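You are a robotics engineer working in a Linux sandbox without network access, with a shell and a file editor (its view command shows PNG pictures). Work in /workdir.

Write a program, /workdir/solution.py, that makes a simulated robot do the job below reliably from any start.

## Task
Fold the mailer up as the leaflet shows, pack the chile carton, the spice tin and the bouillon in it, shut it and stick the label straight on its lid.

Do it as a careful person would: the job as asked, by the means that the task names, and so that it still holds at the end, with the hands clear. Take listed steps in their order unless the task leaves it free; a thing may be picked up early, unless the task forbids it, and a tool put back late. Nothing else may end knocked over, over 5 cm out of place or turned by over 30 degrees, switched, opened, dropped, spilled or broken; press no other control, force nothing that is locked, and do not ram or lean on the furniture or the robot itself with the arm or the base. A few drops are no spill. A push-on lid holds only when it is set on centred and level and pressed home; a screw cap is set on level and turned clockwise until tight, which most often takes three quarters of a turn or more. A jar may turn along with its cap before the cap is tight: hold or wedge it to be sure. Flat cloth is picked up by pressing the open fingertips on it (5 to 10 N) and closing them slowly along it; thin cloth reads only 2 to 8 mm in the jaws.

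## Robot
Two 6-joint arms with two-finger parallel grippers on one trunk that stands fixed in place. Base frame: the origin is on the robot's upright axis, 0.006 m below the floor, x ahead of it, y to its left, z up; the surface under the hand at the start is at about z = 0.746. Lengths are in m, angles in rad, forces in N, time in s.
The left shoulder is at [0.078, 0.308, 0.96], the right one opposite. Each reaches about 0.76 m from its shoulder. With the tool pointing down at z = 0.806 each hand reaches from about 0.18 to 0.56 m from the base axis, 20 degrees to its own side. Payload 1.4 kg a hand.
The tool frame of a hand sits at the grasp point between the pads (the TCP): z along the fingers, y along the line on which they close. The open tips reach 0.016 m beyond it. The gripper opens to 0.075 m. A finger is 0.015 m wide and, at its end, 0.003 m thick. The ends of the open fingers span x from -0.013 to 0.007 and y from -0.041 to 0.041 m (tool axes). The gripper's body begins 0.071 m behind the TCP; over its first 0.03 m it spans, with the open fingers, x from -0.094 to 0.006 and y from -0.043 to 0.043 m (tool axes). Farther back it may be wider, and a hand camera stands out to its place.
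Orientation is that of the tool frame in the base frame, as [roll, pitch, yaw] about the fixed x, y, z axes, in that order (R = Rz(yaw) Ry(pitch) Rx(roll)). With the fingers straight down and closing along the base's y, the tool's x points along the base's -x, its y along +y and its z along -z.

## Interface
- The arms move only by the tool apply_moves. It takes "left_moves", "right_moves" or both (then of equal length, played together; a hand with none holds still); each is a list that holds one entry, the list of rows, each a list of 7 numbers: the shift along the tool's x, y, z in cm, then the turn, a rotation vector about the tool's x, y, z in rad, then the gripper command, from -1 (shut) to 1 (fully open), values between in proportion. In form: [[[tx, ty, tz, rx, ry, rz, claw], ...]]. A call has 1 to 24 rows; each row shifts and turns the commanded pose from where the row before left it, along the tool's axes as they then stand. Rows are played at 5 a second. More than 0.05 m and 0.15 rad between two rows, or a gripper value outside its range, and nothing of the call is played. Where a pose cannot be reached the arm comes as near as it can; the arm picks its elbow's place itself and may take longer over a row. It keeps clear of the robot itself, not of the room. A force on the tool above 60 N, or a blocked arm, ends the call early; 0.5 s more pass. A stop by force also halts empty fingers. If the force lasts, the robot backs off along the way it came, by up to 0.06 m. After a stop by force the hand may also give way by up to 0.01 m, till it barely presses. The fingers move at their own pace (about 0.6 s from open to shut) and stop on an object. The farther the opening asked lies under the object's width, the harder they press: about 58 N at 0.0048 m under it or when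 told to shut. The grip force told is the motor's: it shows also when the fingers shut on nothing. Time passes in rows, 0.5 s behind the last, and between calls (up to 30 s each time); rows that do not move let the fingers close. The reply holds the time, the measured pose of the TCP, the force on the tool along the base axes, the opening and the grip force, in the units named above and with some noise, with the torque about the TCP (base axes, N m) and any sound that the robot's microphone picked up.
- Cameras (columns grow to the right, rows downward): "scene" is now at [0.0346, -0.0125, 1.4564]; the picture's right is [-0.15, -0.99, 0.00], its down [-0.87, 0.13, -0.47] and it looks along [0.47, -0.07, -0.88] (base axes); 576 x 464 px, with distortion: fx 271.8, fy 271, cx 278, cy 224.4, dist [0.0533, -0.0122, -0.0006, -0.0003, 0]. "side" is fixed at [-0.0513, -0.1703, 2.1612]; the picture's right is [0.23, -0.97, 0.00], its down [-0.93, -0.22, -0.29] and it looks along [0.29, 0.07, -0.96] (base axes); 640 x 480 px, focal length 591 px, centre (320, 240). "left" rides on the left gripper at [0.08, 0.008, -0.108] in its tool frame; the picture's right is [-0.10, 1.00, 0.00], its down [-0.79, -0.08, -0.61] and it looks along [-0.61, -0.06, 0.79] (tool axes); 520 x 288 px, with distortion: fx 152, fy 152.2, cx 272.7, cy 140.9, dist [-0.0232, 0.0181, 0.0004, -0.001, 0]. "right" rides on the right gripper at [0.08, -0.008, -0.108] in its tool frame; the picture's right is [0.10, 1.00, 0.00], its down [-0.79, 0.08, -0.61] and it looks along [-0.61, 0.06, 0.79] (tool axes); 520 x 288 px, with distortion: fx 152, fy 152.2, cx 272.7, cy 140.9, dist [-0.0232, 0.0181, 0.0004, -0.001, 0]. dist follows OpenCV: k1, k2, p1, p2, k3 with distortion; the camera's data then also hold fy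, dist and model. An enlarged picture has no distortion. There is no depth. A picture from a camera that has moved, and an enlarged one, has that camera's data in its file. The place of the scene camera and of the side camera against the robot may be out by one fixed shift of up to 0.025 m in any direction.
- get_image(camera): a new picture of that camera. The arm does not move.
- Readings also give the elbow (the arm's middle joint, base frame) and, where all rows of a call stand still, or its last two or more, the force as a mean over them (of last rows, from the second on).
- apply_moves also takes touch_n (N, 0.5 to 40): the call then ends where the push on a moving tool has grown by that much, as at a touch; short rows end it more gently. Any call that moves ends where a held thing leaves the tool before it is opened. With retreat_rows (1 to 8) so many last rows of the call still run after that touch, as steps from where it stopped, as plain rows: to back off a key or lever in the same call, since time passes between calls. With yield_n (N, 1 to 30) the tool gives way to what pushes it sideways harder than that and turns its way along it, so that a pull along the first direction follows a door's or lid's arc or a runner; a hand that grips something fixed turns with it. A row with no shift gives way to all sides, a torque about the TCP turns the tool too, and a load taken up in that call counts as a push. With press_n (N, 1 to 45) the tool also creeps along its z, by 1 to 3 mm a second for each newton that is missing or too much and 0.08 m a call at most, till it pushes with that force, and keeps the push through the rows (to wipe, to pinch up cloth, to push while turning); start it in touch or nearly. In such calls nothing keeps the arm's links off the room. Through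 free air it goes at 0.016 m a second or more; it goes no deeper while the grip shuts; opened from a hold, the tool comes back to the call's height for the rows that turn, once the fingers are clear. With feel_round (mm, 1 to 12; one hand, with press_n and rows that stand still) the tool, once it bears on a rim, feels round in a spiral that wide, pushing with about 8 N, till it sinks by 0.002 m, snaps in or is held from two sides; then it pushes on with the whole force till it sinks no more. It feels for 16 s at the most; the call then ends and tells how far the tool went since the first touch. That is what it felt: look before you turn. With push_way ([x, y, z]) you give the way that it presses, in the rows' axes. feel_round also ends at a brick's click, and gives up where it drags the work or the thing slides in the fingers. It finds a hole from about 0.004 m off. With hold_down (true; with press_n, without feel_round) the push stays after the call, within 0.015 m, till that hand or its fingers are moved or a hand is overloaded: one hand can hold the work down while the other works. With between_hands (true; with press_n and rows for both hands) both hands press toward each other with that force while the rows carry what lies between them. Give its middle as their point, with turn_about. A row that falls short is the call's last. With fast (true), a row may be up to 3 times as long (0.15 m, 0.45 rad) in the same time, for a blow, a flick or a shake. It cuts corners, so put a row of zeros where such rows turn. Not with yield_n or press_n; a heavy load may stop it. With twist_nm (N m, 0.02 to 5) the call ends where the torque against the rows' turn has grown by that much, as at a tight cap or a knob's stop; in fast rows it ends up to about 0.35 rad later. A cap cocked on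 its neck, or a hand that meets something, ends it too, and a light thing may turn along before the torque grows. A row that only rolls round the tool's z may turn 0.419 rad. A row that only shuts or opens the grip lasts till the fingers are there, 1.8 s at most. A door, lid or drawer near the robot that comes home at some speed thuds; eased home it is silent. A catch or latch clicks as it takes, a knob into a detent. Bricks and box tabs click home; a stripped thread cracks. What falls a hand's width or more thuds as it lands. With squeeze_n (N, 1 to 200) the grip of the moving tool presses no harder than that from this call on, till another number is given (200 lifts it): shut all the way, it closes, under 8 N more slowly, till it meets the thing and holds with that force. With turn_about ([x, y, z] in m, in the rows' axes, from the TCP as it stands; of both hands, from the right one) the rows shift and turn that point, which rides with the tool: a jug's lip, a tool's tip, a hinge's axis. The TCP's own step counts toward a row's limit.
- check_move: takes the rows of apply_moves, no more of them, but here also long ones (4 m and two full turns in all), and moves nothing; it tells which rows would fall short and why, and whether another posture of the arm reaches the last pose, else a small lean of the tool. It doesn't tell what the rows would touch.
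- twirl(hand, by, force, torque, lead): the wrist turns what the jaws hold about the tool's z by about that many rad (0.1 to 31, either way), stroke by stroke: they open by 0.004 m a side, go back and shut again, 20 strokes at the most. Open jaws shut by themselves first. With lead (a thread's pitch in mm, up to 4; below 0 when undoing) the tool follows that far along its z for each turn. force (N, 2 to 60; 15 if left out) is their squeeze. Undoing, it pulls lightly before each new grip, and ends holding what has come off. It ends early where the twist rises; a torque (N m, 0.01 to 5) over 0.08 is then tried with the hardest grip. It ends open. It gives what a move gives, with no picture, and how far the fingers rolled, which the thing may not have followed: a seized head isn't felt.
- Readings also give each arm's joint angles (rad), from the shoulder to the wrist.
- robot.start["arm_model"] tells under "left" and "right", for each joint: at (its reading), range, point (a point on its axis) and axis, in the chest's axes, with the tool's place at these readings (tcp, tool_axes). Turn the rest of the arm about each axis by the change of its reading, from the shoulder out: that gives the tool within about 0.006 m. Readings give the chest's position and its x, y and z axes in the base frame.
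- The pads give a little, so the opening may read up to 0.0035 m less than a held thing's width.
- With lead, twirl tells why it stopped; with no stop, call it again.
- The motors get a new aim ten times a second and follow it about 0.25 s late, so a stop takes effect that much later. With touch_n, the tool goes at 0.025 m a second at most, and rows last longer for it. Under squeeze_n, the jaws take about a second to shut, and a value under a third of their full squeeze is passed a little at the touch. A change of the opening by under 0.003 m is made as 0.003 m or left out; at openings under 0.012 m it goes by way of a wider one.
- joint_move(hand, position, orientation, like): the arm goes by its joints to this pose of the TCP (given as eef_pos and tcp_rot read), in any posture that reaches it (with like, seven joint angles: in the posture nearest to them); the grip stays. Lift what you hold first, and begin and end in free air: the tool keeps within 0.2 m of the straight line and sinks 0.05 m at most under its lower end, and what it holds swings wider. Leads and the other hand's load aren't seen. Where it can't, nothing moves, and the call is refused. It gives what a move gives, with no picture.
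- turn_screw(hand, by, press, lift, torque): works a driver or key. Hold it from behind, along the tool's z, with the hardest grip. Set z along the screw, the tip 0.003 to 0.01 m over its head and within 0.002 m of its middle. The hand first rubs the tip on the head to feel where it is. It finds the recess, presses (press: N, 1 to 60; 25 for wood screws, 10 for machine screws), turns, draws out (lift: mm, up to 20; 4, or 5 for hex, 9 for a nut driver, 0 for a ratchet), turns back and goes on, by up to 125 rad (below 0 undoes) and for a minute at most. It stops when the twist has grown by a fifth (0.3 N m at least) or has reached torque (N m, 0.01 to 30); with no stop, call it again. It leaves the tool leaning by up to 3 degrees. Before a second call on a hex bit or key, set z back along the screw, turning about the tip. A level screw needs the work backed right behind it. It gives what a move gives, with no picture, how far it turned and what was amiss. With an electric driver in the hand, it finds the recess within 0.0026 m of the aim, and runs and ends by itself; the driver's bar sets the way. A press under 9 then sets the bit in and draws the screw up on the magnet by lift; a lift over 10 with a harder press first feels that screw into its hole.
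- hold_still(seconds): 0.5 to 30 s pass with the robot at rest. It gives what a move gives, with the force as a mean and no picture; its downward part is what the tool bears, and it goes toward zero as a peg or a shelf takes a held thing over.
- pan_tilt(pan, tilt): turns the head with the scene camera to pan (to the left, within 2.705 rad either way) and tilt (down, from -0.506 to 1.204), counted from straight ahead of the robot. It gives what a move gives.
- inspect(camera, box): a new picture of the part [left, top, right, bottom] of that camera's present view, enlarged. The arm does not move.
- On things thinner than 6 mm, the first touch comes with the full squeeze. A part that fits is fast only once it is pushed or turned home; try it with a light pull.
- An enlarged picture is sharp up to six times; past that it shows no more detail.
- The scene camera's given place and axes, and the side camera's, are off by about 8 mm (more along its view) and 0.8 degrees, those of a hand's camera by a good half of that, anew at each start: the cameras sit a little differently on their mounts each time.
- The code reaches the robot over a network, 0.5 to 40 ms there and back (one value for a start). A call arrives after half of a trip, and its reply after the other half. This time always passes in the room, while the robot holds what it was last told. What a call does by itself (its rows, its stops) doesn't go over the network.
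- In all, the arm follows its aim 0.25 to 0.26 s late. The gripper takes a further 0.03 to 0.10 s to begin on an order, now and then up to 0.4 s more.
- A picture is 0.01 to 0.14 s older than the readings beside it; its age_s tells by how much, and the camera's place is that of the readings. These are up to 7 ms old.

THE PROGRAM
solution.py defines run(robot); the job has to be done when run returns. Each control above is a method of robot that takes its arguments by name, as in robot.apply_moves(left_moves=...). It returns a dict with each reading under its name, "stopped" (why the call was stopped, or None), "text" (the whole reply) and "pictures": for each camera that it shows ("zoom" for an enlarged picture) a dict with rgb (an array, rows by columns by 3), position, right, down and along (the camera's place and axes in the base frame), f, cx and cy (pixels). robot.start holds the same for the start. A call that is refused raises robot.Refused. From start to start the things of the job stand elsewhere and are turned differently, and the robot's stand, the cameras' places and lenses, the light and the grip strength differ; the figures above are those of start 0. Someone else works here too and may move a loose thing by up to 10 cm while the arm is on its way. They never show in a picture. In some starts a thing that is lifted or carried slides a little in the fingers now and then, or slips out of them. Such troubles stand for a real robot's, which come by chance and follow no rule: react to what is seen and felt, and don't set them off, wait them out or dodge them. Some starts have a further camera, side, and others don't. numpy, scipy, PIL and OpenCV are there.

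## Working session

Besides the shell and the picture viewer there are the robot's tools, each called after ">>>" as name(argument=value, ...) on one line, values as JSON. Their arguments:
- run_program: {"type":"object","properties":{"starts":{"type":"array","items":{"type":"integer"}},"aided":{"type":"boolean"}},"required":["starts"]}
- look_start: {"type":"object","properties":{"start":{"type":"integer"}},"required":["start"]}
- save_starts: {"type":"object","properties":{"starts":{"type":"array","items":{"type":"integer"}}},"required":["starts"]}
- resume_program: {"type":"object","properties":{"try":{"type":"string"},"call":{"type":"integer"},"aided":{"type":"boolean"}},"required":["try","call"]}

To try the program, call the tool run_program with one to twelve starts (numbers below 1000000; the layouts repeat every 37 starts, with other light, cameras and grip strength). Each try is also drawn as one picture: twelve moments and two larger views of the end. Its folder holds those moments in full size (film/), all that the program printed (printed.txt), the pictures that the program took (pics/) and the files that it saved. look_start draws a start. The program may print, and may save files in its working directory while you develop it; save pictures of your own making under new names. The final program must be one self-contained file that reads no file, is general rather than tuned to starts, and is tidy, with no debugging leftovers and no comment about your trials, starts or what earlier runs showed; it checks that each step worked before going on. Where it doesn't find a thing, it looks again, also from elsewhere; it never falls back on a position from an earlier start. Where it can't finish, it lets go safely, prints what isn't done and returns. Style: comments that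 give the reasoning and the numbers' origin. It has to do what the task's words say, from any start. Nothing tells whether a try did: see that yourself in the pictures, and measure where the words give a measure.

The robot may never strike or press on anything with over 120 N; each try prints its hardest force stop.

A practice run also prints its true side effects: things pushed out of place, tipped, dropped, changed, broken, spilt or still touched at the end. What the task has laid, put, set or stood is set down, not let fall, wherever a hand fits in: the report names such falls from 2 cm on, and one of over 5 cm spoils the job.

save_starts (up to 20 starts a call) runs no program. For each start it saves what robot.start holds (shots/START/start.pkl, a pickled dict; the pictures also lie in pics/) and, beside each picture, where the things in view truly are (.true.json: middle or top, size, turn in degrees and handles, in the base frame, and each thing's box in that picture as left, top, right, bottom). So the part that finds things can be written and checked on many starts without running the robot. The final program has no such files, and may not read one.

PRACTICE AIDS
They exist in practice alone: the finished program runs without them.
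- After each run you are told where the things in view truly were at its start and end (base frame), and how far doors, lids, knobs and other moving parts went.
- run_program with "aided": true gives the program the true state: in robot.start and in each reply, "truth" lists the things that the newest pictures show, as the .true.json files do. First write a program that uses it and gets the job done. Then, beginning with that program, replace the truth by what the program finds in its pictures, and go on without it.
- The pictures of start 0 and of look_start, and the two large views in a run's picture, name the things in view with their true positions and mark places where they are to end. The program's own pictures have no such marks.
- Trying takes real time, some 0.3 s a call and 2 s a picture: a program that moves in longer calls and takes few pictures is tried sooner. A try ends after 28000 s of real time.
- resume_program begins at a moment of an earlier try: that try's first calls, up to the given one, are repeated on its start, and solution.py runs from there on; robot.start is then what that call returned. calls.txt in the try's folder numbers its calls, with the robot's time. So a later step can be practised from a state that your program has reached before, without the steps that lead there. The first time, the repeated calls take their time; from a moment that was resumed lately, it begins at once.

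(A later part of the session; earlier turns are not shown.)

```bash
cd /workdir && cat src/35_plan.py src/40_eyes.py
```

```text
# ------------------------------------------------------------- keeping clear

def hand_surface():
    """Points (m) all over a shut hand and its camera, and for each the finger it moves with (-1, 1; 0 for none)."""
    points = []
    for back in (1, 8, 16, 26, 36, 46, 54, 64, 76):        # each finger is a plate with one straight and one slanting edge
        slant, thick = np.interp(back, (0, 54, 64), (-6, -58, -94)), np.interp(back, (0, 16, 66), (2.3, 5.5, 25))
        points += [(x, side * y, -back, side) for x in np.linspace(slant, 6, int((6 - slant) / 13) + 2)
                   for side in (-1, 1) for y in (0, thick)]
    points += [(x, y, -back, 0) for back in (87, 102, 117) for x in np.linspace(-95, 5, 8) for y in np.linspace(-44, 44, 7)
               if back == 87 or abs(y) == 44 or x in (-95, 5)]
    points += [(x, y, -back, 0) for x in (68, 85, 102) for y in (-28, -9, 9, 28) for back in (116, 135, 155)]
    points += [(x, y, -130, 0) for x in (20, 36, 52) for y in (-15, 15)]
    return np.array(points)[:, :3] * MM, np.array(points)[:, 3:] * EY / 2


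HAND_POINTS, HAND_SPREAD = hand_surface()
FINGERS = [np.flatnonzero(side * HAND_SPREAD[:, 1] > 0) for side in (-1, 1)]
# Balls (tool axes; centre and radius) that cover a hand, for keeping the arms apart. With those of the wrist
# and forearm in arm_balls they were sized to agree with check_move.
HAND_BALLS = np.array([(0, 0, 0, 12), (-25, 0, -40, 33), (-75, 19, -75, 27), (-75, -19, -75, 27), (-10, 16, -80, 31),
                       (-10, -16, -80, 31), (86, 0, -125, 24), (36, 0, -120, 20), (-44, 0, -130, 34),
                       (-45, 0, -175, 34)]) * MM
WRIST_BALLS = slice(8, None)


def arm_balls(arm, q):
    tool, joints, _ = arm.chain.links(q)
    motor = joints[4] + 0.85 * (joints[4] - carry(tool, arm.chain.wrist))
    others = [joints[3], motor, (3 * joints[3] + joints[2]) / 4, (joints[3] + joints[2]) / 2]
    return np.vstack([carry(tool, HAND_BALLS[:, :3]), others]), np.append(HAND_BALLS[:, 3], (0.049, 0.03, 0.03, 0.03))


def sides_of(corners):
    """Outward normals of a convex polygon's sides, and their distances from the origin."""
    corners = corners[:, :2]
    runs = np.roll(corners, -1, axis=0) - corners
    normals = runs[:, ::-1] * (1, -1) / np.linalg.norm(runs, axis=1, keepdims=True)
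    normals *= np.sign(np.sum((corners - corners.mean(0)) * normals, axis=1, keepdims=True))
    return normals, np.sum(corners * normals, axis=1)


PANEL_SIDES = {name: sides_of(panel[3]) for name, panel in PANELS.items()}
PANEL_DOTS = {name: np.array([dot for dot in grid_mm(range(-220, 235, 24), range(-120, 317, 24)) if np.all(normals @ dot[:2] < offsets)]).reshape(-1, 3)
              for name, (normals, offsets) in PANEL_SIDES.items()}


CUBE = grid_mm(*[(-1000, 1000)] * 3)


class Block:
    """A box-shaped thing: its pose and half its size."""

    def __init__(self, pose, size):
        self.pose, self.half = pose, np.divide(size, 2)

    def corners(self, wider=0):
        return carry(self.pose, CUBE * (self.half + wider))

    def distance(self, points):
        beyond = np.abs(carry(inverse(self.pose), points)) - self.half
        return np.linalg.norm(np.maximum(beyond, 0), axis=-1) + np.minimum(beyond.max(-1), 0)


class Flap:
    """A panel of the mailer where it stands."""

    def __init__(self, name, pose):
        self.name, self.back = name, inverse(pose)

    def distance(self, points):
        """The points start with a hand's. Card is thin, so a finger that has points on both sides counts as through."""
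        local, (normals, offsets) = carry(self.back, points), PANEL_SIDES[self.name]
        beside, above = (local[:, :2] @ normals.T - offsets).max(1), local[:, 2]
        gaps = np.hypot(np.maximum(beside, 0), above)
        for finger in FINGERS if gaps.min() < 10 * MM else ():
            facing = finger[beside[finger] < 0]
            if len(facing) and above[facing].min() < 0 < above[facing].max():
                through = facing[above[facing] * (above[facing].max() + above[facing].min()) <= 0]
                gaps[through] = -np.minimum(gaps[through], -beside[through])
        return gaps - CARD / 2


def raised_flaps(mailer, folds=None):
    frames = mailer.folded(folds)
    return [Flap(name, mailer.pose @ frames[name]) for name, panel in PANELS.items()
            if max(panel[3] @ frames[name][2, :3]) + frames[name][2, 3] > 8 * MM]


# The plate that carries the arms juts out over the table. The hands also stay out from under it.
PLATE = Block(frame(pos=(0, 0, 0.82)), (0.32, 1.1, 0.2))


def shortfall(gaps, wanted):
    """By how many mm the nearest gap is under the wanted one; further such gaps add a little, to show the way out."""
    short = np.maximum(wanted - gaps / MM, 0)
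    return short.max(initial=0) + 0.03 * short.sum()


class Room:
    """All that the arms have to keep clear of."""

    def __init__(self, mailer, table):
        self.mailer, self.table, self.things = mailer, table, {}
        self.slack = 0.025      # how much farther to keep from things as long as the arms' errors are unknown
        self.caution = 0.0      # and how much farther from the robot itself, once it has refused a move

    def body_strains(self, balls, radii, others, kind=""):
        radii = radii + self.caution
        apart = (np.linalg.norm(balls[:, None] - others[0], axis=-1) - others[1]).min(1) - radii
        return {kind + "plate": shortfall(PLATE.distance(balls) - radii, 17), kind + "arm": shortfall(apart, 22)}

    def strains(self, arm, pose, q, opening, flaps, others, touch={}):
        """How much (about mm) a hand's pose and its arm's posture lack of the wanted gaps. `others` are the other arm's balls;
        `touch` tells for things and flaps how many mm of the fingers may touch them."""
        balls, radii = arm_balls(arm, q)
        points = np.vstack([carry(pose, HAND_POINTS + opening * HAND_SPREAD), balls[WRIST_BALLS]])
        sizes = np.append(np.zeros(len(HAND_POINTS)), radii[WRIST_BALLS])
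        behind = np.append(-HAND_POINTS[:, 2] / MM, np.full(len(radii[WRIST_BALLS]), 200))
        out = self.body_strains(balls, radii, others)
        out["table"] = shortfall((points[:, 2] - sizes)[behind > 40] - self.table, 12)
        for name, thing in [*self.things.items(), *((flap.name, flap) for flap in flaps)]:
            gaps, beyond = thing.distance(points) - sizes - self.slack, behind - touch.get(name, -50)
            if gaps.min() < 8 * MM:
                out[name] = max(out.get(name, 0), shortfall(gaps[beyond > 0], np.minimum(beyond[beyond > 0] / 7, 8)))
        return out


def search(cost, free, start=None):
    """The values of the `free` settings, each (preferred, least, most), that cost least: a pattern search from
    the preferred ones, and from random ones as long as these leave a real strain."""
    best, low, high = np.array(list(free.values()), float).reshape(-1, 3).T
    preferred, span, random = best.copy(), high - low, np.random.default_rng(0)

    def total(values):
        return cost(dict(zip(free, values))) + 4 * np.sum(((values - preferred) / span) ** 2)

    def descend(values):
        least = total(values)
        for share in (0.2, 0.1, 0.05, 0.025):
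            moved = least > 0.3
            while moved:
                moved = False
                for change in np.vstack([np.diag(span), -np.diag(span)]) * share:
                    tried = np.clip(values + change, low, high)
                    if (tried != values).any() and (worth := total(tried)) < least - 0.02:
                        values, least, moved = tried, worth, True
        return least, values

    least, best = descend(preferred if start is None else np.array([start[name] for name in free]))
    for _ in range(2):
        if least > 7:
            worth, values = descend(min(random.uniform(low, high, (40, len(span))), key=total))
            if worth < least:
                least, best = worth, values
    return dict(zip(free, best))


# ------------------------------------------------------------ finding things

PACKS = {"chile carton": (0.095, 0.052, 0.018), "spice tin": (0.075, 0.048, 0.017), "bouillon": (0.07, 0.046, 0.016)}
# The label is 70 x 100 mm. It lies on the dark feeder, and its front 24 mm stick out over the peeling edge.
FEEDER_SIZE = (0.12, 0.118, 0.075)
LABEL_ON_FEEDER = frame(pos=(0, -0.033, 0.0375))
LABEL_CORNERS = grid_mm((-35, 35), (-50, 50))
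# The leaflet is an A3 board that leans back by 30 degrees, with two rows of five teal drawings.
LEAFLET_FACE = frame(turn(EX, 60 * DEG))
# The middle and half the extent (x, y, turn) of all the places where a thing may be.
ANYWHERE = (0.48, 0, 0), (0.36, 0.7, np.pi)
FACING_THE_ROBOT = (0.48, 0, -90 * DEG), (0.36, 0.7, 75 * DEG)

BALL = np.array([unit(way) for way in grid_mm(*[(-1, 0, 1)] * 3) if way.any()])


def allowing(view, mask):
    """A mask as a mark's picture: what is hidden may or may not fit."""
    return soft(view.open * mask + (1 - view.open) * 0.45)


def paleness(view):
    return np.clip((view.rgb.min(-1) - 0.3) / 0.2, 0, 1)


def seek_leaflet(view, table):
    columns = np.arange(-160, 161, 80)
    drawings = carry(LEAFLET_FACE, grid_mm([*(columns - 14), *(columns + 14)], (55, 75, 182, 202)))
    paper = carry(LEAFLET_FACE, grid_mm(range(-200, 201, 40), (14, 148, 255)))
    marks = [(drawings, allowing(view, view.rgb[..., 1:].min(-1) > 1.1 * view.rgb[..., 0] + 0.02)), (paper, allowing(view, paleness(view)))]
    score, foot = best_place(view, marks, table, (0.7, -0.3, -90 * DEG), (0.3, 0.5, 45 * DEG), (0.015, 0.015, 5 * DEG))
    return score, Block(foot @ LEAFLET_FACE @ frame(pos=(0, 0.15, -0.04)), (0.43, 0.31, 0.1))


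def seek_feeder(view, table):
    label = carry(LABEL_ON_FEEDER, grid_mm((-26, 0, 26), (-8, 16, 40)))
    around = carry(LABEL_ON_FEEDER, np.vstack([grid_mm((-47, 47), (-5, 25, 55)), grid_mm((-40, 0, 40), (62, 78))]))
    marks = [(label, allowing(view, paleness(view))), (around, allowing(view, (1 - paleness(view)) * (1 - view.coloured("mailer"))))]
    score, pose = best_place(view, marks, table + FEEDER_SIZE[2] / 2, *FACING_THE_ROBOT, (0.015, 0.015, 15 * DEG))
    return score, Block(pose, FEEDER_SIZE)


def seek_pack(view, table, name, size, around=ANYWHERE):
    half, colour = np.divide(size, 2), filled(view.coloured(name), 5)
    top = grid_mm((-750, -250, 250, 750), (-600, 0, 600), (1000,)) * half
    beside = np.vstack([grid_mm((-1, 1), (0,)), grid_mm((-0.6, 0.6), (-1, 1))]) / MM * (half + 0.02)
    marks = [(top, allowing(view, colour)), (beside, allowing(view, 1 - colour))]
    score, pose = best_place(view, marks, table + half[2], around[0], (*around[1][:2], np.pi / 2), (0.015, 0.015, 30 * DEG))
    return score, Block(pose, size)


def seek_mailer(view, mailer, around):
    dots = np.vstack([carry(mailer.folded()[name], dots) for name, dots in PANEL_DOTS.items()])
    marks = [(dots, allowing(view, view.coloured("mailer")))]
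    return best_place(view, marks, mailer.pose[2, 3], *around, (0.025, 0.025, 10 * DEG))


def fit_shape(view, target, pose, corners, free=(0, 1, 5)):
    """Fit a convex shape's pose to a picture of it; `free` tells which of small_pose's numbers may change.
    Gives the likeness and the pose."""
    def posed(changes):
        return pose @ small_pose(np.eye(6)[:, free] @ changes)

    def draw(changes, level):
        return view.paint([(carry(posed(changes), corners), 1)], level)

    pixel = view.pixel_size(pose)
    steps, spreads = np.repeat([[pixel, pixel / np.abs(corners).max()], [0.02, 0.3]], 3, axis=1)[:, free]
    levels = np.clip(np.array([6, 6, 3, 1.5, 0.7]) * MM / pixel, 1, 24).astype(int)
    changes = fit_picture(view, target, draw, steps, spreads, levels)
    return likeness(view, target, draw(changes, 2), 2), posed(changes)


def share_shown(view, thing):
    return view.sample(view.project(carry(thing.pose, np.vstack([CUBE, BALL]) * thing.half))[None], view.open).mean()


def fit_pack(view, name, pack, free=(0, 1, 5)):
    near = view.paint([(pack.corners(0.025), 1)])
    return fit_shape(view, near * filled(view.coloured(name), int(0.012 / view.pixel_size(pack.pose)) | 1), pack.pose, CUBE * pack.half, free)


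def fit_feeder(view, feeder):
    """Only the label's part that lies on the feeder's dark top is used."""
    top = carry(feeder.pose @ LABEL_ON_FEEDER, grid_mm((-50, 50), (-12, 72)))
    view.open = view.open * view.paint([(top, 1)])
    light = soft(view.rgb.min(-1))
    dark, pale = np.percentile(light[view.open > 0.5], (20, 80)) if view.open.max() > 0.5 else (0, 1)
    target = filled(np.clip(3 * (light - dark) / (pale - dark + 1e-3) - 1, 0, 1), int(0.008 / view.pixel_size(feeder.pose)) | 1)
    match, label = fit_shape(view, target, feeder.pose @ LABEL_ON_FEEDER, LABEL_CORNERS)
    return match * (pale > 1.6 * dark), label @ inverse(LABEL_ON_FEEDER)


def fit_mailer(view, mailer, creases, unsure):
    """Fit the mailer's place and some creases to a picture. `unsure` creases are first tried over their whole range.
    Gives the likeness and a new Mailer."""
    target, eye = view.coloured("mailer"), view.pose[:3, 3]

    def changed(changes):
        angles = dict(mailer.angles)
        for name, change in zip(creases, changes[3:]):
            # The two creases of a wall's top are only 7 mm apart, and share one angle.
            for part in {name, name.replace("inner wall", "wall top")}:
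                angles[part] += change
        return Mailer(mailer.pose @ on_table(*changes[:3]), angles)

    def draw(changes, level):
        return view.paint(changed(changes).looks(eye), level)

    def misfit(changes):
        return np.sum(soft(wanted - weight * draw(changes, 3)) ** 2)

    steps = view.pixel_size(mailer.pose) / np.array([1, 1, 0.2] + [DEG * LEVERS.get(name, 0.07) for name in creases])
    spreads = np.array([0.005, 0.005, 0.03] + [2] * len(creases))
    weight, wanted = view.shrunk(view.open, 3), view.shrunk(target * view.open, 3)
    changes = fit_picture(view, target, draw, steps, spreads, (12, 6))
    for name in unsure:
        index = 3 + creases.index(name)
        tried = np.tile(changes, (55, 1))
        tried[:-1, index] = np.linspace(-40 if "ear" in name else -5, 115, 54) - mailer.angles[name]
        changes = min(tried, key=misfit)
    changes = fit_picture(view, target, draw, steps, spreads, (6, 3, 2)[not unsure:], changes)
    return likeness(view, target, draw(changes, 3), 3), changed(changes)


class Eyes:
    """Takes pictures, with the cameras' errors taken out and with what is in the way marked."""

    def __init__(self, hands, room):
        self.hands, self.room = hands, room
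        self.fix = NO_MOVE      # takes the scene camera's told pose to its true one
        self.whole = {}         # each camera's first whole picture

    def camera_pose(self, arm):
        return arm.pose @ arm.mount @ small_pose(arm.errors[MOUNT_ERROR]) if arm else self.fix @ self.whole["scene"].told

    def view(self, arm=None, points=None, wanted=()):
        """A picture from a hand or else the head; with points, an enlarged one of the part that holds them."""
        camera = arm.side if arm else "scene"
        whole = self.whole.get(camera)
        if points is None:
            picture = self.hands.robot.get_image(camera=camera)["pictures"][camera]
        else:
            pixels = whole.project(points, self.camera_pose(arm))
            box = np.clip([pixels.min(0), pixels.max(0)], [(0, 0), (20, 20)], [whole.size - 20, whole.size])
            picture = self.hands.robot.inspect(camera=camera, box=box.astype(int).ravel().tolist())["pictures"]["zoom"]
        view = View(picture, whole and whole.white)
        self.whole.setdefault(camera, view)
        if arm and not whole:
            arm.mount = inverse(arm.told @ TIP) @ view.told
        view.pose = self.camera_pose(arm)
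        return self.hide(view, wanted, arm)

    def hide(self, view, wanted, own=None):
        """Mark what the robot covers, and all things but the wanted ones."""
        shapes = [thing.corners(5 * MM + self.room.slack / 3) for name, thing in self.room.things.items() if name not in wanted]
        if own is None:
            shapes += [grid_mm((0, 168), (y, y + 150), (920,)) for y in range(-450, 450, 150)]
            shapes += [carry(inverse(flap.back), PANELS[flap.name][3]) for flap in raised_flaps(self.room.mailer) if wanted]
        for arm in self.hands.arms.values():
            points = carry(arm.pose, HAND_POINTS + arm.width * HAND_SPREAD)
            parts = [(points[finger], 2 * MM if arm is own else 5 * MM) for finger in FINGERS]
            if arm is not own:
                (balls, radii), (_, joints, axes) = arm_balls(arm, arm.q + arm.offsets), arm.chain.links(arm.q + arm.offsets)
                crook = joints[2] + 0.07 * unit(np.cross(joints[3] - joints[2], axes[2]))       # the forearm is L-shaped
                parts += [(points[FINGERS[1][-1] + 1:], 8 * MM), (balls[7:12], radii[7:12, None, None] + 0.012),
                          (np.array([crook, joints[3]]), 0.04), (np.array([crook, *joints[1:3]]), 0.045)]
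            shapes += [(middles[:, None] + BALL * (size + (arm is not own) * self.room.slack / 3)).reshape(-1, 3) for middles, size in parts]
        view.open = 1 - view.paint([(shape, 1) for shape in shapes])
        return view
```

```bash
cd /workdir && cat src/45_move.py src/47_job.py
```

```text
# ------------------------------------------------------------ planned moves

NO_PUSH = np.zeros(3)


class Manoeuvre:
    """Steps for one arm that depend on some settings, each (preferred, least, most), which planning may vary."""

    def __init__(self, arm, make, touch={}, **free):
        self.arm, self.make, self.touch, self.free = arm, make, touch, free
        self.settings = None

    def steps(self):
        return self.make(**self.settings)


class Mover:
    """Plans and plays moves that keep clear of the room and of the other arm."""

    def __init__(self, hands, room):
        self.hands, self.room, self.mailer = hands, room, room.mailer
        self.left, self.right = hands.left, hands.right

    def other(self, arm):
        return self.left if arm is self.right else self.right

    def balls_of(self, arm, steps=None):
        """The balls that cover an arm along some steps, or else as it stands and as it is commanded."""
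        postures = [arm.roughly(step.pose)[0] for step in steps or ()] or [arm.aim, arm.aim + arm.lead_for(arm.aim, arm.push)]
        return [np.concatenate(part) for part in zip(*(arm_balls(arm, q) for q in postures))]

    def strains(self, arm, steps, touch={}, beside=None):
        """The worst strains along some steps. `beside` are steps that the other arm takes meanwhile or later."""
        other, opening, worst = self.other(arm), (arm.claw + 1) * 0.0375, {}
        others = self.balls_of(other, beside)
        swept = [flap for step in beside or () if step.folds for flap in raised_flaps(self.mailer, step.folds)]
        for step in steps:
            opening = opening if step.opening is None else step.opening
            q, margin = arm.roughly(step.pose)
            flaps = raised_flaps(self.mailer, step.folds) + (swept if step is steps[-1] else [])
            strains = self.room.strains(arm, step.pose, q, opening, flaps, others, touch)
            if step.push is not None and np.linalg.norm(step.push) > 5:
                # The robot checks its commanded posture, which under a firm push is well off the true one.
                strains |= self.room.body_strains(*arm_balls(arm, q + arm.lead_for(q, step.push)), others, "pushing ")
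            for name, strain in (strains | {"reach": 150 * max(0.12 - margin, 0)}).items():
                worst[name] = max(worst.get(name, 0), strain)
        return worst

    def plan(self, manoeuvre, beside=None):
        """Choose a manoeuvre's settings; gives the strain that is left."""
        def cost(settings):
            return sum(self.strains(manoeuvre.arm, manoeuvre.make(**settings), manoeuvre.touch, beside).values())

        manoeuvre.settings = search(cost, manoeuvre.free, manoeuvre.settings)
        return cost(manoeuvre.settings)

    def easiest(self, manoeuvres):
        return min(((self.plan(manoeuvre), manoeuvre) for manoeuvre in manoeuvres), key=lambda planned: planned[0])

    def steps_for(self, manoeuvre, beside=None):
        self.plan(manoeuvre, beside)
        return manoeuvre.steps()

    def rest_pose(self, arm):
        return frame(pointing(-EZ, -EX), (0.3, -arm.sign * 0.36, self.room.table + 0.2))

    def way_strain(self, arm, poses, opening):
        """The worst strain on the way through some poses, going by the joints."""
        flaps, others = raised_flaps(self.mailer), self.balls_of(self.other(arm))
        solved = [arm.roughly(pose) for pose in poses]
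        worst, angles = 300 * max(0.05 - min(margin for _, margin in solved), 0), [arm.aim] + [q for q, _ in solved]
        for a, b in zip(angles, angles[1:]):
            for q in np.linspace(a, b, int(np.abs(b - a).max() / 0.08) + 3)[1:-1]:
                worst = max(worst, sum(self.room.strains(arm, arm.chain.pose(q + arm.offsets) @ TIP, q, opening, flaps, others).values()))
        return worst

    def travel(self, arm, pose, opening=None, rest=0):
        """Go through free air to a pose, by the first way that is clear or else by the clearest."""
        here, home, random = arm.goal, self.rest_pose(arm), np.random.default_rng(0)
        width = max((arm.claw + 1) * 0.0375, opening or 0)

        def aside(at, back=0.09, shift=(0, 0, 0)):
            return shifted(at @ frame(pos=-back * EZ), shift)

        def anywhere(at):
            return aside(at, random.uniform(0, 0.12), random.uniform((-0.08, -0.08, 0), (0.03, 0.08, 0.12)))

        ways = [[], [aside(pose)], [aside(here)], [aside(here), aside(pose)], [aside(here), home, aside(pose)]]
        ways += [[anywhere(here), *[home][:count % 2], anywhere(pose)] for count in range(24)]
        least, best = np.inf, None
        for way in ways:
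            strain = self.way_strain(arm, way + [pose], width) + 0.3 * len(way)
            if strain < least:
                least, best = strain, way
            if least < 2:
                break
        self.travelled = least
        self.move(arm, [Step(p, opening=opening) for p in best + [pose]], pace=0.04, by_joints=True, rest=rest)

    def reach(self, arm, step):
        self.travel(arm, step.pose, step.opening)

    def parked(self, arm):
        return np.allclose(arm.goal, self.rest_pose(arm), atol=0.03)

    def park(self, *arms):
        for arm in arms:
            if not self.parked(arm):
                self.travel(arm, self.rest_pose(arm))

    def withdraw(self, *arms):
        """Let off any push, let go, lift the fingers and park."""
        for arm in arms:
            if not self.parked(arm):
                opened = [Step(arm.goal, opening=arm.width + 0.028, rows=4)] * arm.holding
                lifted = Step(shifted(arm.goal, (0.06 if arm.holding else 0.03) * EZ), rows=2)
                self.hands.move({arm: [Step(arm.goal, NO_PUSH, rows=3), *opened, lifted]}, rest=0)
                self.park(arm)
            arm.holding = False

    def move_both(self, paths, **options):
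        if min(arm.roughly(step.pose)[1] for arm, steps in paths.items() for step in steps) < -0.08:
            raise Trouble("that is out of reach")
        stopped = self.hands.move(paths, **options)
        if stopped:
            self.room.caution += 5 * MM * ("meet" in stopped or "reach" in stopped)
            raise Trouble(stopped)

    def move(self, arm, steps, **options):
        self.move_both({arm: steps}, **options)

    def perform(self, manoeuvre):
        first, *steps = self.steps_for(manoeuvre)
        self.reach(manoeuvre.arm, first)
        self.move(manoeuvre.arm, steps, rest=0)
        self.park(manoeuvre.arm)

    def grip(self, arm, force):
        arm.claw, arm.holding = -1.0, True
        self.move(arm, [Step(arm.goal, rows=5)], squeeze_n=force)

    def wait(self, seconds):
        self.hands.robot.hold_still(seconds=seconds)


# ---------------------------------------------- keeping track of the things

ROUGH_TABLE = 0.742     # from the robot's description, to about 0.01 m; the calibration measures it


class Job(Mover):
    """Moves the arms, and keeps up what is known of the mailer and of the things around it."""

    def __init__(self, robot):
        super().__init__(Hands(robot), Room(Mailer(frame(pos=ROUGH_TABLE * EZ)), ROUGH_TABLE))
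        self.eyes = Eyes(self.hands, self.room)
        self.covered = set()        # creases that no longer show
        self.work_place = None      # the pose in which the blank is to be folded

    def lookouts(self):
        """Cameras to look with (None is the head's): as they stand, and then with each hand somewhere else."""
        yield from (None, self.left, self.right)
        for shift in ((0.02, 0.2, 0), (0.14, -0.04, 0), (-0.02, -0.1, 0.03)):
            for arm in (self.left, self.right):
                self.travel(arm, shifted(self.rest_pose(arm), np.multiply(shift, (1, arm.sign, 1))))
                yield from (None, arm)

    def recheck(self, name, camera=None, thing=None):
        """Look closely where a thing is thought to be, and tell whether it is there."""
        thing = thing or self.room.things[name]
        view = self.eyes.view(camera, thing.corners(0.03), [name])
        if name in PACKS:
            shown, (match, pose) = share_shown(view, thing), fit_pack(view, name, thing)
        else:
            shown, (match, pose) = share_shown(view, Block(thing.pose @ LABEL_ON_FEEDER, (0.07, 0.1, 0))), fit_feeder(view, thing)
        if shown > 0.6 and match > 0.75:
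            self.room.things[name] = Block(pose, 2 * thing.half)
            return True
        return False

    def find(self, name):
        """Find a pack or the feeder, wherever it is."""
        if name in self.room.things and self.recheck(name):
            return
        for camera in self.lookouts():
            view = self.eyes.view(camera, wanted=[name])
            score, thing = seek_pack(view, self.room.table, name, PACKS[name]) if name in PACKS else seek_feeder(view, self.room.table)
            if score > 0.5 and self.recheck(name, camera, thing):
                return
        raise Trouble(f"the {name} is not to be seen")

    def find_leaflet(self):
        """It only has to be kept clear of: if it does not show, it is not where the hands work."""
        view = self.eyes.view(wanted=["leaflet"])
        view.open *= 1 - cv2.dilate(view.paint(self.mailer.looks(view.pose[:3, 3])), np.ones((9, 9)))
        score, leaflet = seek_leaflet(view, self.room.table)
        if score > 0.42:
            self.room.things["leaflet"] = leaflet

    def look(self, expected={}):
        """Measure the mailer's place and creases. `expected` are the angles of those that were just worked."""
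        mailer = self.mailer
        mailer.angles |= expected
        standing = {flap.name for flap in raised_flaps(mailer)} | set(expected)
        creases = [name for name in PANELS if name in standing - self.covered and "wall top" not in name]
        for _ in range(3):
            view = self.eyes.view(points=(mailer.corners()[:, None] + 0.03 * BALL).reshape(-1, 3))
            match, seen = fit_mailer(view, mailer, creases, [name for name in creases if name in expected])
            if match > 0.85:
                mailer.pose, mailer.angles = seen.pose, seen.angles
                return
            mailer.pose = seek_mailer(self.eyes.view(), mailer, (place_of(mailer.pose), (0.15, 0.15, 60 * DEG)))[1]
        raise Trouble("the mailer does not look as it should")

    def look_if_still(self):
        """Look again once a hand has arrived: someone may have moved the mailer meanwhile."""
        before = self.mailer.pose
        self.look()
        if np.linalg.norm(place_of(inverse(before) @ self.mailer.pose) * (1, 1, 0.1)) > 0.012:
            raise Trouble("the mailer has moved")


def insist(job, what, done, act, creases=(), tries=3):
    """Do a step, and again as long as the pictures do not show it done. `creases` are those that it may move."""
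    for _ in range(tries):
        if done():
            return
        try:
            act()
        except Trouble as trouble:
            print(f"While trying to {what}: {trouble}.")
        job.withdraw(job.left, job.right)
        job.look({name: job.mailer.angles[name] for name in creases})
    if not done():
        raise Trouble(f"could not {what}")


def survey(job):
    """Find everything roughly, with the hands out of the view."""
    job.hands.move({arm: Step(job.rest_pose(arm), opening=0) for arm in (job.left, job.right)}, pace=0.04, by_joints=True)
    job.hands.robot.pan_tilt(pan=0, tilt=1.05)
    job.wait(1)
    for camera in job.lookouts():
        score, job.mailer.pose = seek_mailer(job.eyes.view(camera), job.mailer, ANYWHERE)
        if score > 0.65:
            break
    else:
        raise Trouble("the flat mailer is not to be seen")
    job.find_leaflet()
    job.find("label feeder")
    job.park(job.left, job.right)


def viewing_poses(job, arm, count):
    """Poses of a hand, as varied as those it will work in, from which its camera sees much of the blank's outline."""
    random, poses = np.random.default_rng(1), []
    outline, view = carry(job.mailer.pose, EDGE_POINTS), job.eyes.view(arm)
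    for _ in range(4000):
        along = np.multiply(random.uniform((-0.5, -0.4, -1), (0.8, 1, -1)), (1, arm.sign, 1))
        at = random.uniform((0.27, -0.24, 0.065), (0.54, 0.03, 0.13)) * (1, arm.sign, 1) + job.mailer.pose[:3, 3] * (0, 0.6, 1)
        pose = frame(pointing(along, turn(EZ, arm.sign * random.uniform(-1.2, 2.4)) @ -EX), at)
        shown = view.shows(view.project(outline, pose @ arm.mount), 10) & (np.linalg.norm(outline - at, axis=1) < 0.32)
        if shown.sum() > 130 and sum(job.strains(arm, [Step(pose)]).values()) == 0:
            poses.append(pose)
        if len(poses) == count:
            break
    return poses


def photograph_blank(job, arm):
    """Shots of the blank for fit_errors, and where the fingers' end shows in them."""
    poses, shots, views, correction = viewing_poses(job, arm, 18), [], [], NO_MOVE
    while poses:
        job.travel(arm, poses.pop(np.argmin([np.abs(arm.roughly(pose)[0] - arm.aim).max() for pose in poses])), rest=2)
        view = job.eyes.view(arm)
        view.pose = view.told @ correction
        views.append(view)
        spread = locate_camera(view, job.mailer)
        if spread is not None:
            correction = inverse(view.told) @ view.pose
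            shots.append((arm, arm.q, arm.way, inverse(job.mailer.pose) @ view.pose, spread))
    job.park(arm)
    if len(shots) < 10:
        raise Trouble(f"the {arm.side} camera does not show the flat mailer clearly")
    corner = np.array([5.5, 0, -0.5]) * MM      # the fingers' foremost point as the camera sees them
    return shots, (corner, view.ray(finger_apex(views, view.project(corner, arm.mount))))


def calibrate(job):
    """The fingertips are up to 20 mm from where they are read, and the card's edge is 3 mm high. So the flat blank serves
    as a pattern to measure the errors of both arms and of the head's camera."""
    mailer, arms = job.mailer, (job.left, job.right)
    job.look()
    before = mailer.corners()
    taken = {arm: photograph_blank(job, arm) for arm in arms}
    job.look()
    if np.abs(mailer.corners() - before).max() > 2 * MM:
        raise Trouble("the mailer was moved while it served as a pattern")
    mailer.pose = fit_errors([shot for arm in arms for shot in taken[arm][0]], mailer.pose, {arm: taken[arm][1] for arm in arms})
    for arm in arms:
        arm.goal = arm.true_pose(arm.aim, arm.way)
    view = job.eyes.view(points=(before[:, None] + 0.02 * BALL).reshape(-1, 3))
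    if locate_camera(view, mailer) is None:
        raise Trouble("the head's camera does not show the flat mailer clearly")
    job.eyes.fix = view.pose @ inverse(job.eyes.whole["scene"].told)
    job.room.table, job.room.slack = mailer.pose[2, 3] - CARD / 2, 0
    job.room.things.clear()
    job.find_leaflet()
    for name in ("label feeder", *PACKS):
        job.find(name)
    job.park(*arms)
```

```bash
cd /workdir && cat src/48_slide.py src/49_packs.py src/49_place.py
```

```text
# ------------------------------------------- bringing the blank within reach

class Edge:
    """A place on a free edge of the flat blank. `inward` is square to the edge, `camera` runs along it.
    The hand is open by `fork` mm and leans outward by `ramp` degrees, so that only its outer finger touches."""

    def __init__(self, mailer, at, inward, camera, fork=34, ramp=12):
        self.mailer, self.at, self.inward, self.camera = mailer, np.append(at, 0), unit(inward), unit(camera)
        self.fork, self.ramp = fork, ramp
        self.pad = -np.sign(np.cross(-EZ, self.camera) @ self.inward) * fork / 2      # the outer finger's tool y

    def step(self, inset, rise, push=(0, 0), ramp=None, lean=0, rows=3, folds=None):
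        """The outer finger's tip so far in from the edge and so high, pushing inward and upward."""
        axes = (turn(np.cross(-EZ, self.inward), (ramp or self.ramp) * DEG) @ turn(np.cross(EZ, self.camera), lean * DEG)
                @ pointing(-EZ, self.camera))
        pose = self.mailer.hand(self.at + inset * self.inward + rise * EZ, axes, (0, self.pad, 0))
        return Step(pose, self.mailer.way(push[0] * self.inward + push[1] * EZ), self.fork * MM, rows, folds)


# Places on the outline (mm) that face each other: across the blank, and along it.
ACROSS = [(234.7, -12), (234.7, 12), (162.5, -86), (162.5, 86), (146, 205)]
OPPOSITES = [((-a[0], a[1]), b) for a in ACROSS for b in ACROSS if abs(a[1] - b[1]) < 100] + [
    ((side * a, low), (side * b, high)) for side in (-1, 1)
    for a, low, b, high in ((50, -129.4, 50, 316.9), (130, -125.3, 130, 125.3), (85, -129.4, 130, 125.3), (205, -61.9, 205, 61.9))]
BLANK_MIDDLE = frame(pos=(0, 0.065, 0))


def slide_path(start, end, bulge):
    """Poses for the blank, 25 mm or 6 degrees apart: it turns about its middle, which goes along a bow."""
    a, b = place_of(start @ BLANK_MIDDLE), place_of(end @ BLANK_MIDDLE)
    change = np.append((b - a)[:2], wrap(b[2] - a[2]))
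    count = int(max((np.linalg.norm(change[:2]) + np.linalg.norm(bulge)) / 0.025, abs(change[2]) / 0.1)) + 2
    return [on_table(*(a + t * change + 4 * t * (1 - t) * np.append(bulge, 0)), start[2, 3]) @ inverse(BLANK_MIDDLE)
            for t in np.linspace(0, 1, count)]


def slide_grip(job, path):
    """The way to take the blank that can follow a path farthest: for each arm, an Edge at each pose that it gets to."""
    def follow(arm, at, opposite, camera, fork, ramp):
        inward, edges = np.append(np.subtract(opposite, at), 0), []
        for pose in path:
            edge = Edge(Mailer(pose), at, inward, camera * np.cross(EZ, inward), fork, ramp)
            if sum((job.strains(arm, [edge.step(-5, 0)]) | {"arm": 0}).values()) > 4:
                break
            edges.append(edge)
        return edges

        apart = [job.strains(job.left, [a.step(12, 0)], beside=[b.step(12, 0)])["arm"] < 4 for a, b in zip(left, right)]
        count = (apart + [False]).index(False)
        return {job.left: left[:count], job.right: right[:count]}

    best, most = None, 1.2
    for places in OPPOSITES + [pair[::-1] for pair in OPPOSITES]:
        worth = 1 - 1.5 * np.abs(unit(np.subtract(*places))).min()     # a slanting pair may slip
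        lefts, rights = ([follow(arm, *ends, camera, *hand) for hand in ((34, 12), (72, 6), (22, 24)) for camera in (1, -1)]
                         for arm, ends in ((job.left, places), (job.right, places[::-1])))
        for left, right in product(lefts, rights):
            if worth * min(len(left), len(right)) > most and worth * len((grip := together(left, right))[job.left]) > most:
                best, most = grip, worth * len(grip[job.left])
    if best is None:
        raise Trouble("no two opposite edges are within reach")
    return best


def slide_blank(job, grip):
    """Fingertips on its face only slip. So each hand lays one against an edge, lifts that a little and so draws it along."""
    light = (4, 0.5)
    for arm, edges in grip.items():
        job.reach(arm, edges[0].step(-8, 30))
    job.move_both({arm: [first.step(-5, 8), first.step(-4, -2), first.step(0, -2, (light[0], -1)), first.step(0, 0, light, rows=2),
                          first.step(0, 7, light, rows=5)] for arm, (first, *_) in grip.items()}, rest=0)
    job.move_both({arm: [edge.step(0, 7, light, rows=1) for edge in edges[1:]] for arm, edges in grip.items()}, pace=0.01)
    job.move_both({arm: [last.step(0, 2, (2, 0)), last.step(-5, 3), last.step(-12, 40)] for arm, (*_, last) in grip.items()}, rest=0)
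    job.mailer.pose = grip[job.left][-1].mailer.pose


# -------------------------------------------------------- handling the packs

def pack_grip(pack, back, skew=0):
    """The hand's pose in a pack's frame: it leans back along the pack, with the fingertips 8 mm over the table."""
    return frame(turn(EZ, skew * DEG) @ turn(EY, back * DEG) @ pointing(-EZ, EX), (0, 0, max(8 * MM - pack.half[2], pack.half[2] - 0.02)))


def pack_pick(job, name, back):
    """The easiest way to pick up a pack: its strain and the manoeuvre. Closing fingers turn it if they come a little askew."""
    pack = job.room.things[name]

    def pick(arm, end):
        def make(back, skew):
            at = pack.pose @ pack_grip(pack, back, end + skew)
            return [Step(shifted(at, 0.045 * EZ), opening=0.075), Step(at, rows=4), Step(shifted(at, 0.025 * EZ), rows=3)]

        return Manoeuvre(arm, make, {name: 40}, back=back, skew=(0, -18, 18))

    return job.easiest(pick(arm, end) for arm in (job.left, job.right) for end in (0, 180))


def pick_up(job, name, pick):
    """Take a pack, and give the hand's pose against it."""
    arm, pack = pick.arm, job.room.things[name]
    above, at, lifted = pick.steps()
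    job.travel(arm, above.pose, above.opening, rest=2)
    job.hands.settle(arm, within=1.5 * MM)
    if not job.recheck(name, arm) or np.abs(job.room.things[name].corners() - pack.corners()).max() > 0.01:
        raise Trouble(f"the {name} has moved")
    job.move(arm, [at])
    job.grip(arm, 9)
    if abs(arm.width - 2 * pack.half[1]) > 0.008:
        raise Trouble(f"the fingers have missed the {name}")
    job.move(arm, [lifted])
    del job.room.things[name]
    return pack_grip(pack, pick.settings["back"])


def bare_table(job, arm):
    """A test for points: do all lie on bare table? That is as pale as it is round the mailer; the floor is darker."""
    def test(points):
        return np.any([view.sample(view.project(points)[None], light) > 0.8 for view, light in seen], axis=0).all()

    seen = []
    for view in (job.eyes.view(), job.eyes.view(arm)):
        light = soft(view.rgb.min(-1)) * view.open
        around = view.sample(view.project(carry(job.mailer.pose, EDGE_POINTS + 0.03 * EDGE_NORMALS))[None], light)
        seen.append((view, light / max(np.percentile(around, 80), 0.75)))
    return test


def free_spots(job, name, arm, keep_out):
    """Poses on the table for a pack from which an arm can pack it, the nearest first."""
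    pack, spots, is_bare = job.room.things[name], [], bare_table(job, arm)
    others = np.vstack([keep_out, *(carry(thing.pose, np.sign(BALL) * (thing.half + 0.02))
                                    for other, thing in job.room.things.items() if other != name)]) * (1, 1, 0)
    for heading, reach in product(range(-60, 61, 5), np.arange(0.28, 0.57, 0.02)):
        x, y = arm.chain.points[0, :2] + polar(reach, heading)
        spot = Block(on_table(x, y, (heading + 180) * DEG, job.room.table + pack.half[2]), 2 * pack.half)
        if spot.distance(others + spot.pose[2, 3] * EZ).min() > 0.022 and is_bare(carry(spot.pose, CUBE[::2] * pack.half)):
            spots.append(spot.pose)
    return sorted(spots, key=lambda spot: np.linalg.norm(spot[:3, 3] - pack.pose[:3, 3]))


def shove(job, name):
    """Push a pack that no hand can take toward the middle of a hand's reach, with the shut fingers."""
    pack = job.room.things[name]

    def push(arm):
        radial = (pack.pose[:3, 3] - arm.chain.points[0]) * (1, 1, 0)
        wanted = 0.38 * unit(unit(radial) + 0.5 * EX) - radial
        # Pushed square on the middle of a side, it goes straight.
        way, half = max(((sign * pack.pose[:3, i], pack.half[i]) for i in (0, 1) for sign in (1, -1)), key=lambda side: side[0] @ wanted)

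        def make(out, back, spin):
            rot, behind = turn(EZ, -np.pi / 2) @ leaning(arm, out, back, spin), pack.pose[:3, 3] - half * way + (0.009 - pack.half[2]) * EZ
            return [Step(frame(rot, behind + along * way + up * EZ), None, 0, rows) for along, up, rows in (
                (-0.03, 0.04, 1), (-0.03, 0, 4), (0.06, 0, 12), (0.04, 0.04, 3))]

        return Manoeuvre(arm, make, {name: 200}, out=(0, -60, 60), back=(0, -50, 62), spin=(0, -120, 120))

    job.perform(job.easiest(push(arm) for arm in (job.left, job.right))[1])


def set_aside(job, name, keep_out):
    """Move a pack to where it is clear of some points and handy for packing; or at least toward that."""
    pack = job.room.things[name]
    strain, pick = pack_pick(job, name, (15, -30, 45))
    if strain > 12:
        return shove(job, name)
    arm, grip = pick.arm, pack_grip(pack, pick.settings["back"])
    ways = (spot @ frame(turn(EZ, end)) @ grip for spot in free_spots(job, name, arm, keep_out) for end in (0, np.pi))
    down = next((pose for pose in ways if sum(job.strains(arm, [Step(pose, opening=0.075)], {name: 200}).values()) < 3), None)
    if down is None:
        raise Trouble(f"there is no free place for the {name}")
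    pick_up(job, name, pick)
    job.travel(arm, shifted(down, 0.025 * EZ))
    job.move(arm, [Step(shifted(down, -MM * EZ), rows=5)])
    job.room.things[name] = Block(down @ inverse(grip), 2 * pack.half)
    job.withdraw(arm)


# Where each pack is to lie (mm along the mailer's x): side by side, a fingertip apart, and 10 mm clear of where
# the lid's wings come down.
PACK_PLACES = {"chile carton": -53, "spice tin": 2, "bouillon": 56}


def pack_lowering(job, arm, name, size, grip):
    def make(lean):
        def at(x, z):
            """The fingers are thick at the height of the rim: beside a wall they lean away from it."""
            tilt = -np.sign(x) * lean * DEG
            middle = (x * MM, 3 * MM, z * MM + (CARD + size[2] + size[1] * abs(tilt)) / 2)
            return job.mailer.pose @ frame(turn(EY, tilt) @ turn(EZ, -np.pi / 2), middle) @ grip

        x = PACK_PLACES[name]
        aside = 9 * (abs(x) < 20)
        return [Step(at(0.5 * x + aside, 80)), Step(at(0.9 * x + aside, 24)), Step(at(x + aside, 3), rows=3),
                Step(at(x, -1), rows=3), Step(at(x, -1), opening=size[1] + 0.005, rows=3),
                Step(at(0.9 * x, 24), rows=3), Step(at(0.5 * x, 90))]

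    return Manoeuvre(arm, make, dict.fromkeys(PACKS, 60), lean=(0, 0, 16))


def put_in(job, name):
    # The hand leans back, or the fingers' slanting edge would meet the open lid.
    strain, pick = pack_pick(job, name, (29, 26, 46))
    if strain > 12:
        return set_aside(job, name, (job.mailer.corners()[:, None] + 0.04 * BALL).reshape(-1, 3))
    arm, size = pick.arm, 2 * job.room.things[name].half
    grip = pick_up(job, name, pick)
    job.move(arm, [Step(shifted(arm.goal, 0.065 * EZ))], rest=0)
    job.travel(arm, job.steps_for(pack_lowering(job, arm, name, size, grip))[0].pose, rest=2)
    # It may have slid between the fingers on the way.
    match, held = fit_pack(job.eyes.view(arm), name, Block(arm.pose @ inverse(grip), size), free=(0, 4))
    if match > 0.7:
        grip = shifted(grip, -(grip @ inverse(arm.pose) @ held)[0, 3] * EX)
    steps = job.steps_for(pack_lowering(job, arm, name, size, grip))
    job.move(arm, steps[:2])
    job.hands.settle(arm, within=1.5 * MM)
    job.move(arm, steps[2:4])
    job.move(arm, steps[4:5])
    arm.holding, job.room.things[name] = False, Block(steps[3].pose @ inverse(grip), size)
    job.room.things[name].pose[:3, :3] = turn(EZ, place_of(job.mailer.pose)[2] - np.pi / 2)
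    job.move(arm, steps[5:], rest=0)


def is_packed(job, name):
    """Whether a pack lies on the floor, clear of the lid's wings and of its tuck flap."""
    job.find(name)
    x, y, _ = carry(inverse(job.mailer.pose), job.room.things[name].corners()).T / MM
    return np.abs(x).max() < 88 and -62 < y.min() and y.max() < 68 and abs(x.mean() - PACK_PLACES[name]) < 15


def packing(job):
    for name in PACKS:
        insist(job, f"pack the {name}", lambda: is_packed(job, name), lambda: put_in(job, name), tries=7)


# ----------------------------------------------------- making room for the work

RIM = EDGE_POINTS[::5]
DOTS = np.vstack(list(PANEL_DOTS.values()))
# The table that has to be bare (in the mailer's frame): under the blank, and where fingers come down beside it.
WORK_AREA = np.vstack([DOTS, RIM, grid_mm((-265, 265), (-20, 10, 40)), grid_mm((-180, -215, -250), (175, 205, 235)), grid_mm((20, 50, 80), (-150,))])


def gap_to(thing, points):
    """From a thing to the nearest of some points on the table."""
    return thing.distance(points + 5 * MM * EZ).min()


def choose_work_place(job):
    """Both arms can do all their folds with the blank's lid pointing away from the robot and its floor about 0.41 m
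    ahead. The feeder and the leaflet must stay where they are; a pack in the way only costs time."""
    def cost(pose):
        x, y, yaw = place_of(pose)
        area, total = carry(pose, WORK_AREA), ((x - 0.41) / 0.022) ** 2 + (y / 0.075) ** 2 + ((yaw / DEG + 88) / 6) ** 2
        for name, thing in job.room.things.items():
            gap = gap_to(thing, area)
            total += 0.8 * (gap < 0.025) if name in PACKS else np.interp(gap, (-0.05, 0.012, 0.03, 0.09), (500, 10, 2, 0))
        return total

    return min((on_table(x, y, yaw * DEG, job.mailer.pose[2, 3]) for x in np.arange(0.38, 0.44, 0.01)
                for y in np.arange(-0.16, 0.25, 0.01) for yaw in (-94, -88, -82, -76)), key=cost)


def clearest_path(job):
    def cost(path):
        points = np.vstack([carry(pose, RIM) for pose in path[1:]])
        return len(path) + sum(shortfall(thing.distance(points + 5 * MM * EZ), 20) * (0.05 if name in PACKS else 3)
                               for name, thing in job.room.things.items())

    return min((slide_path(job.mailer.pose, job.work_place, bulge) for bulge in grid_mm(*[(-100, -50, 0, 50, 100)] * 2)[:, :2]), key=cost)


def making_room(job):
    job.work_place = choose_work_place(job)

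    def in_place():
        x, y, yaw = place_of(inverse(job.work_place) @ job.mailer.pose)
        return abs(x) < 0.025 and -0.012 < y < 0.025 and abs(yaw) < 5 * DEG

    def slide():
        path = clearest_path(job)
        clear(np.vstack([carry(pose, np.vstack([RIM, DOTS[::3]])) for pose in path[1:]] + [carry(job.work_place, WORK_AREA)]))
        slide_blank(job, slide_grip(job, path))

    def clear(area):
        def is_clear(name):
            job.find(name)
            return gap_to(job.room.things[name], area) > 0.008

        for name in PACKS:
            insist(job, f"move the {name} out of the way", lambda: is_clear(name), lambda: set_aside(job, name, area), tries=5)

    insist(job, "bring the flat mailer within reach", in_place, slide, tries=8)
    clear(carry(job.mailer.pose, WORK_AREA))
```

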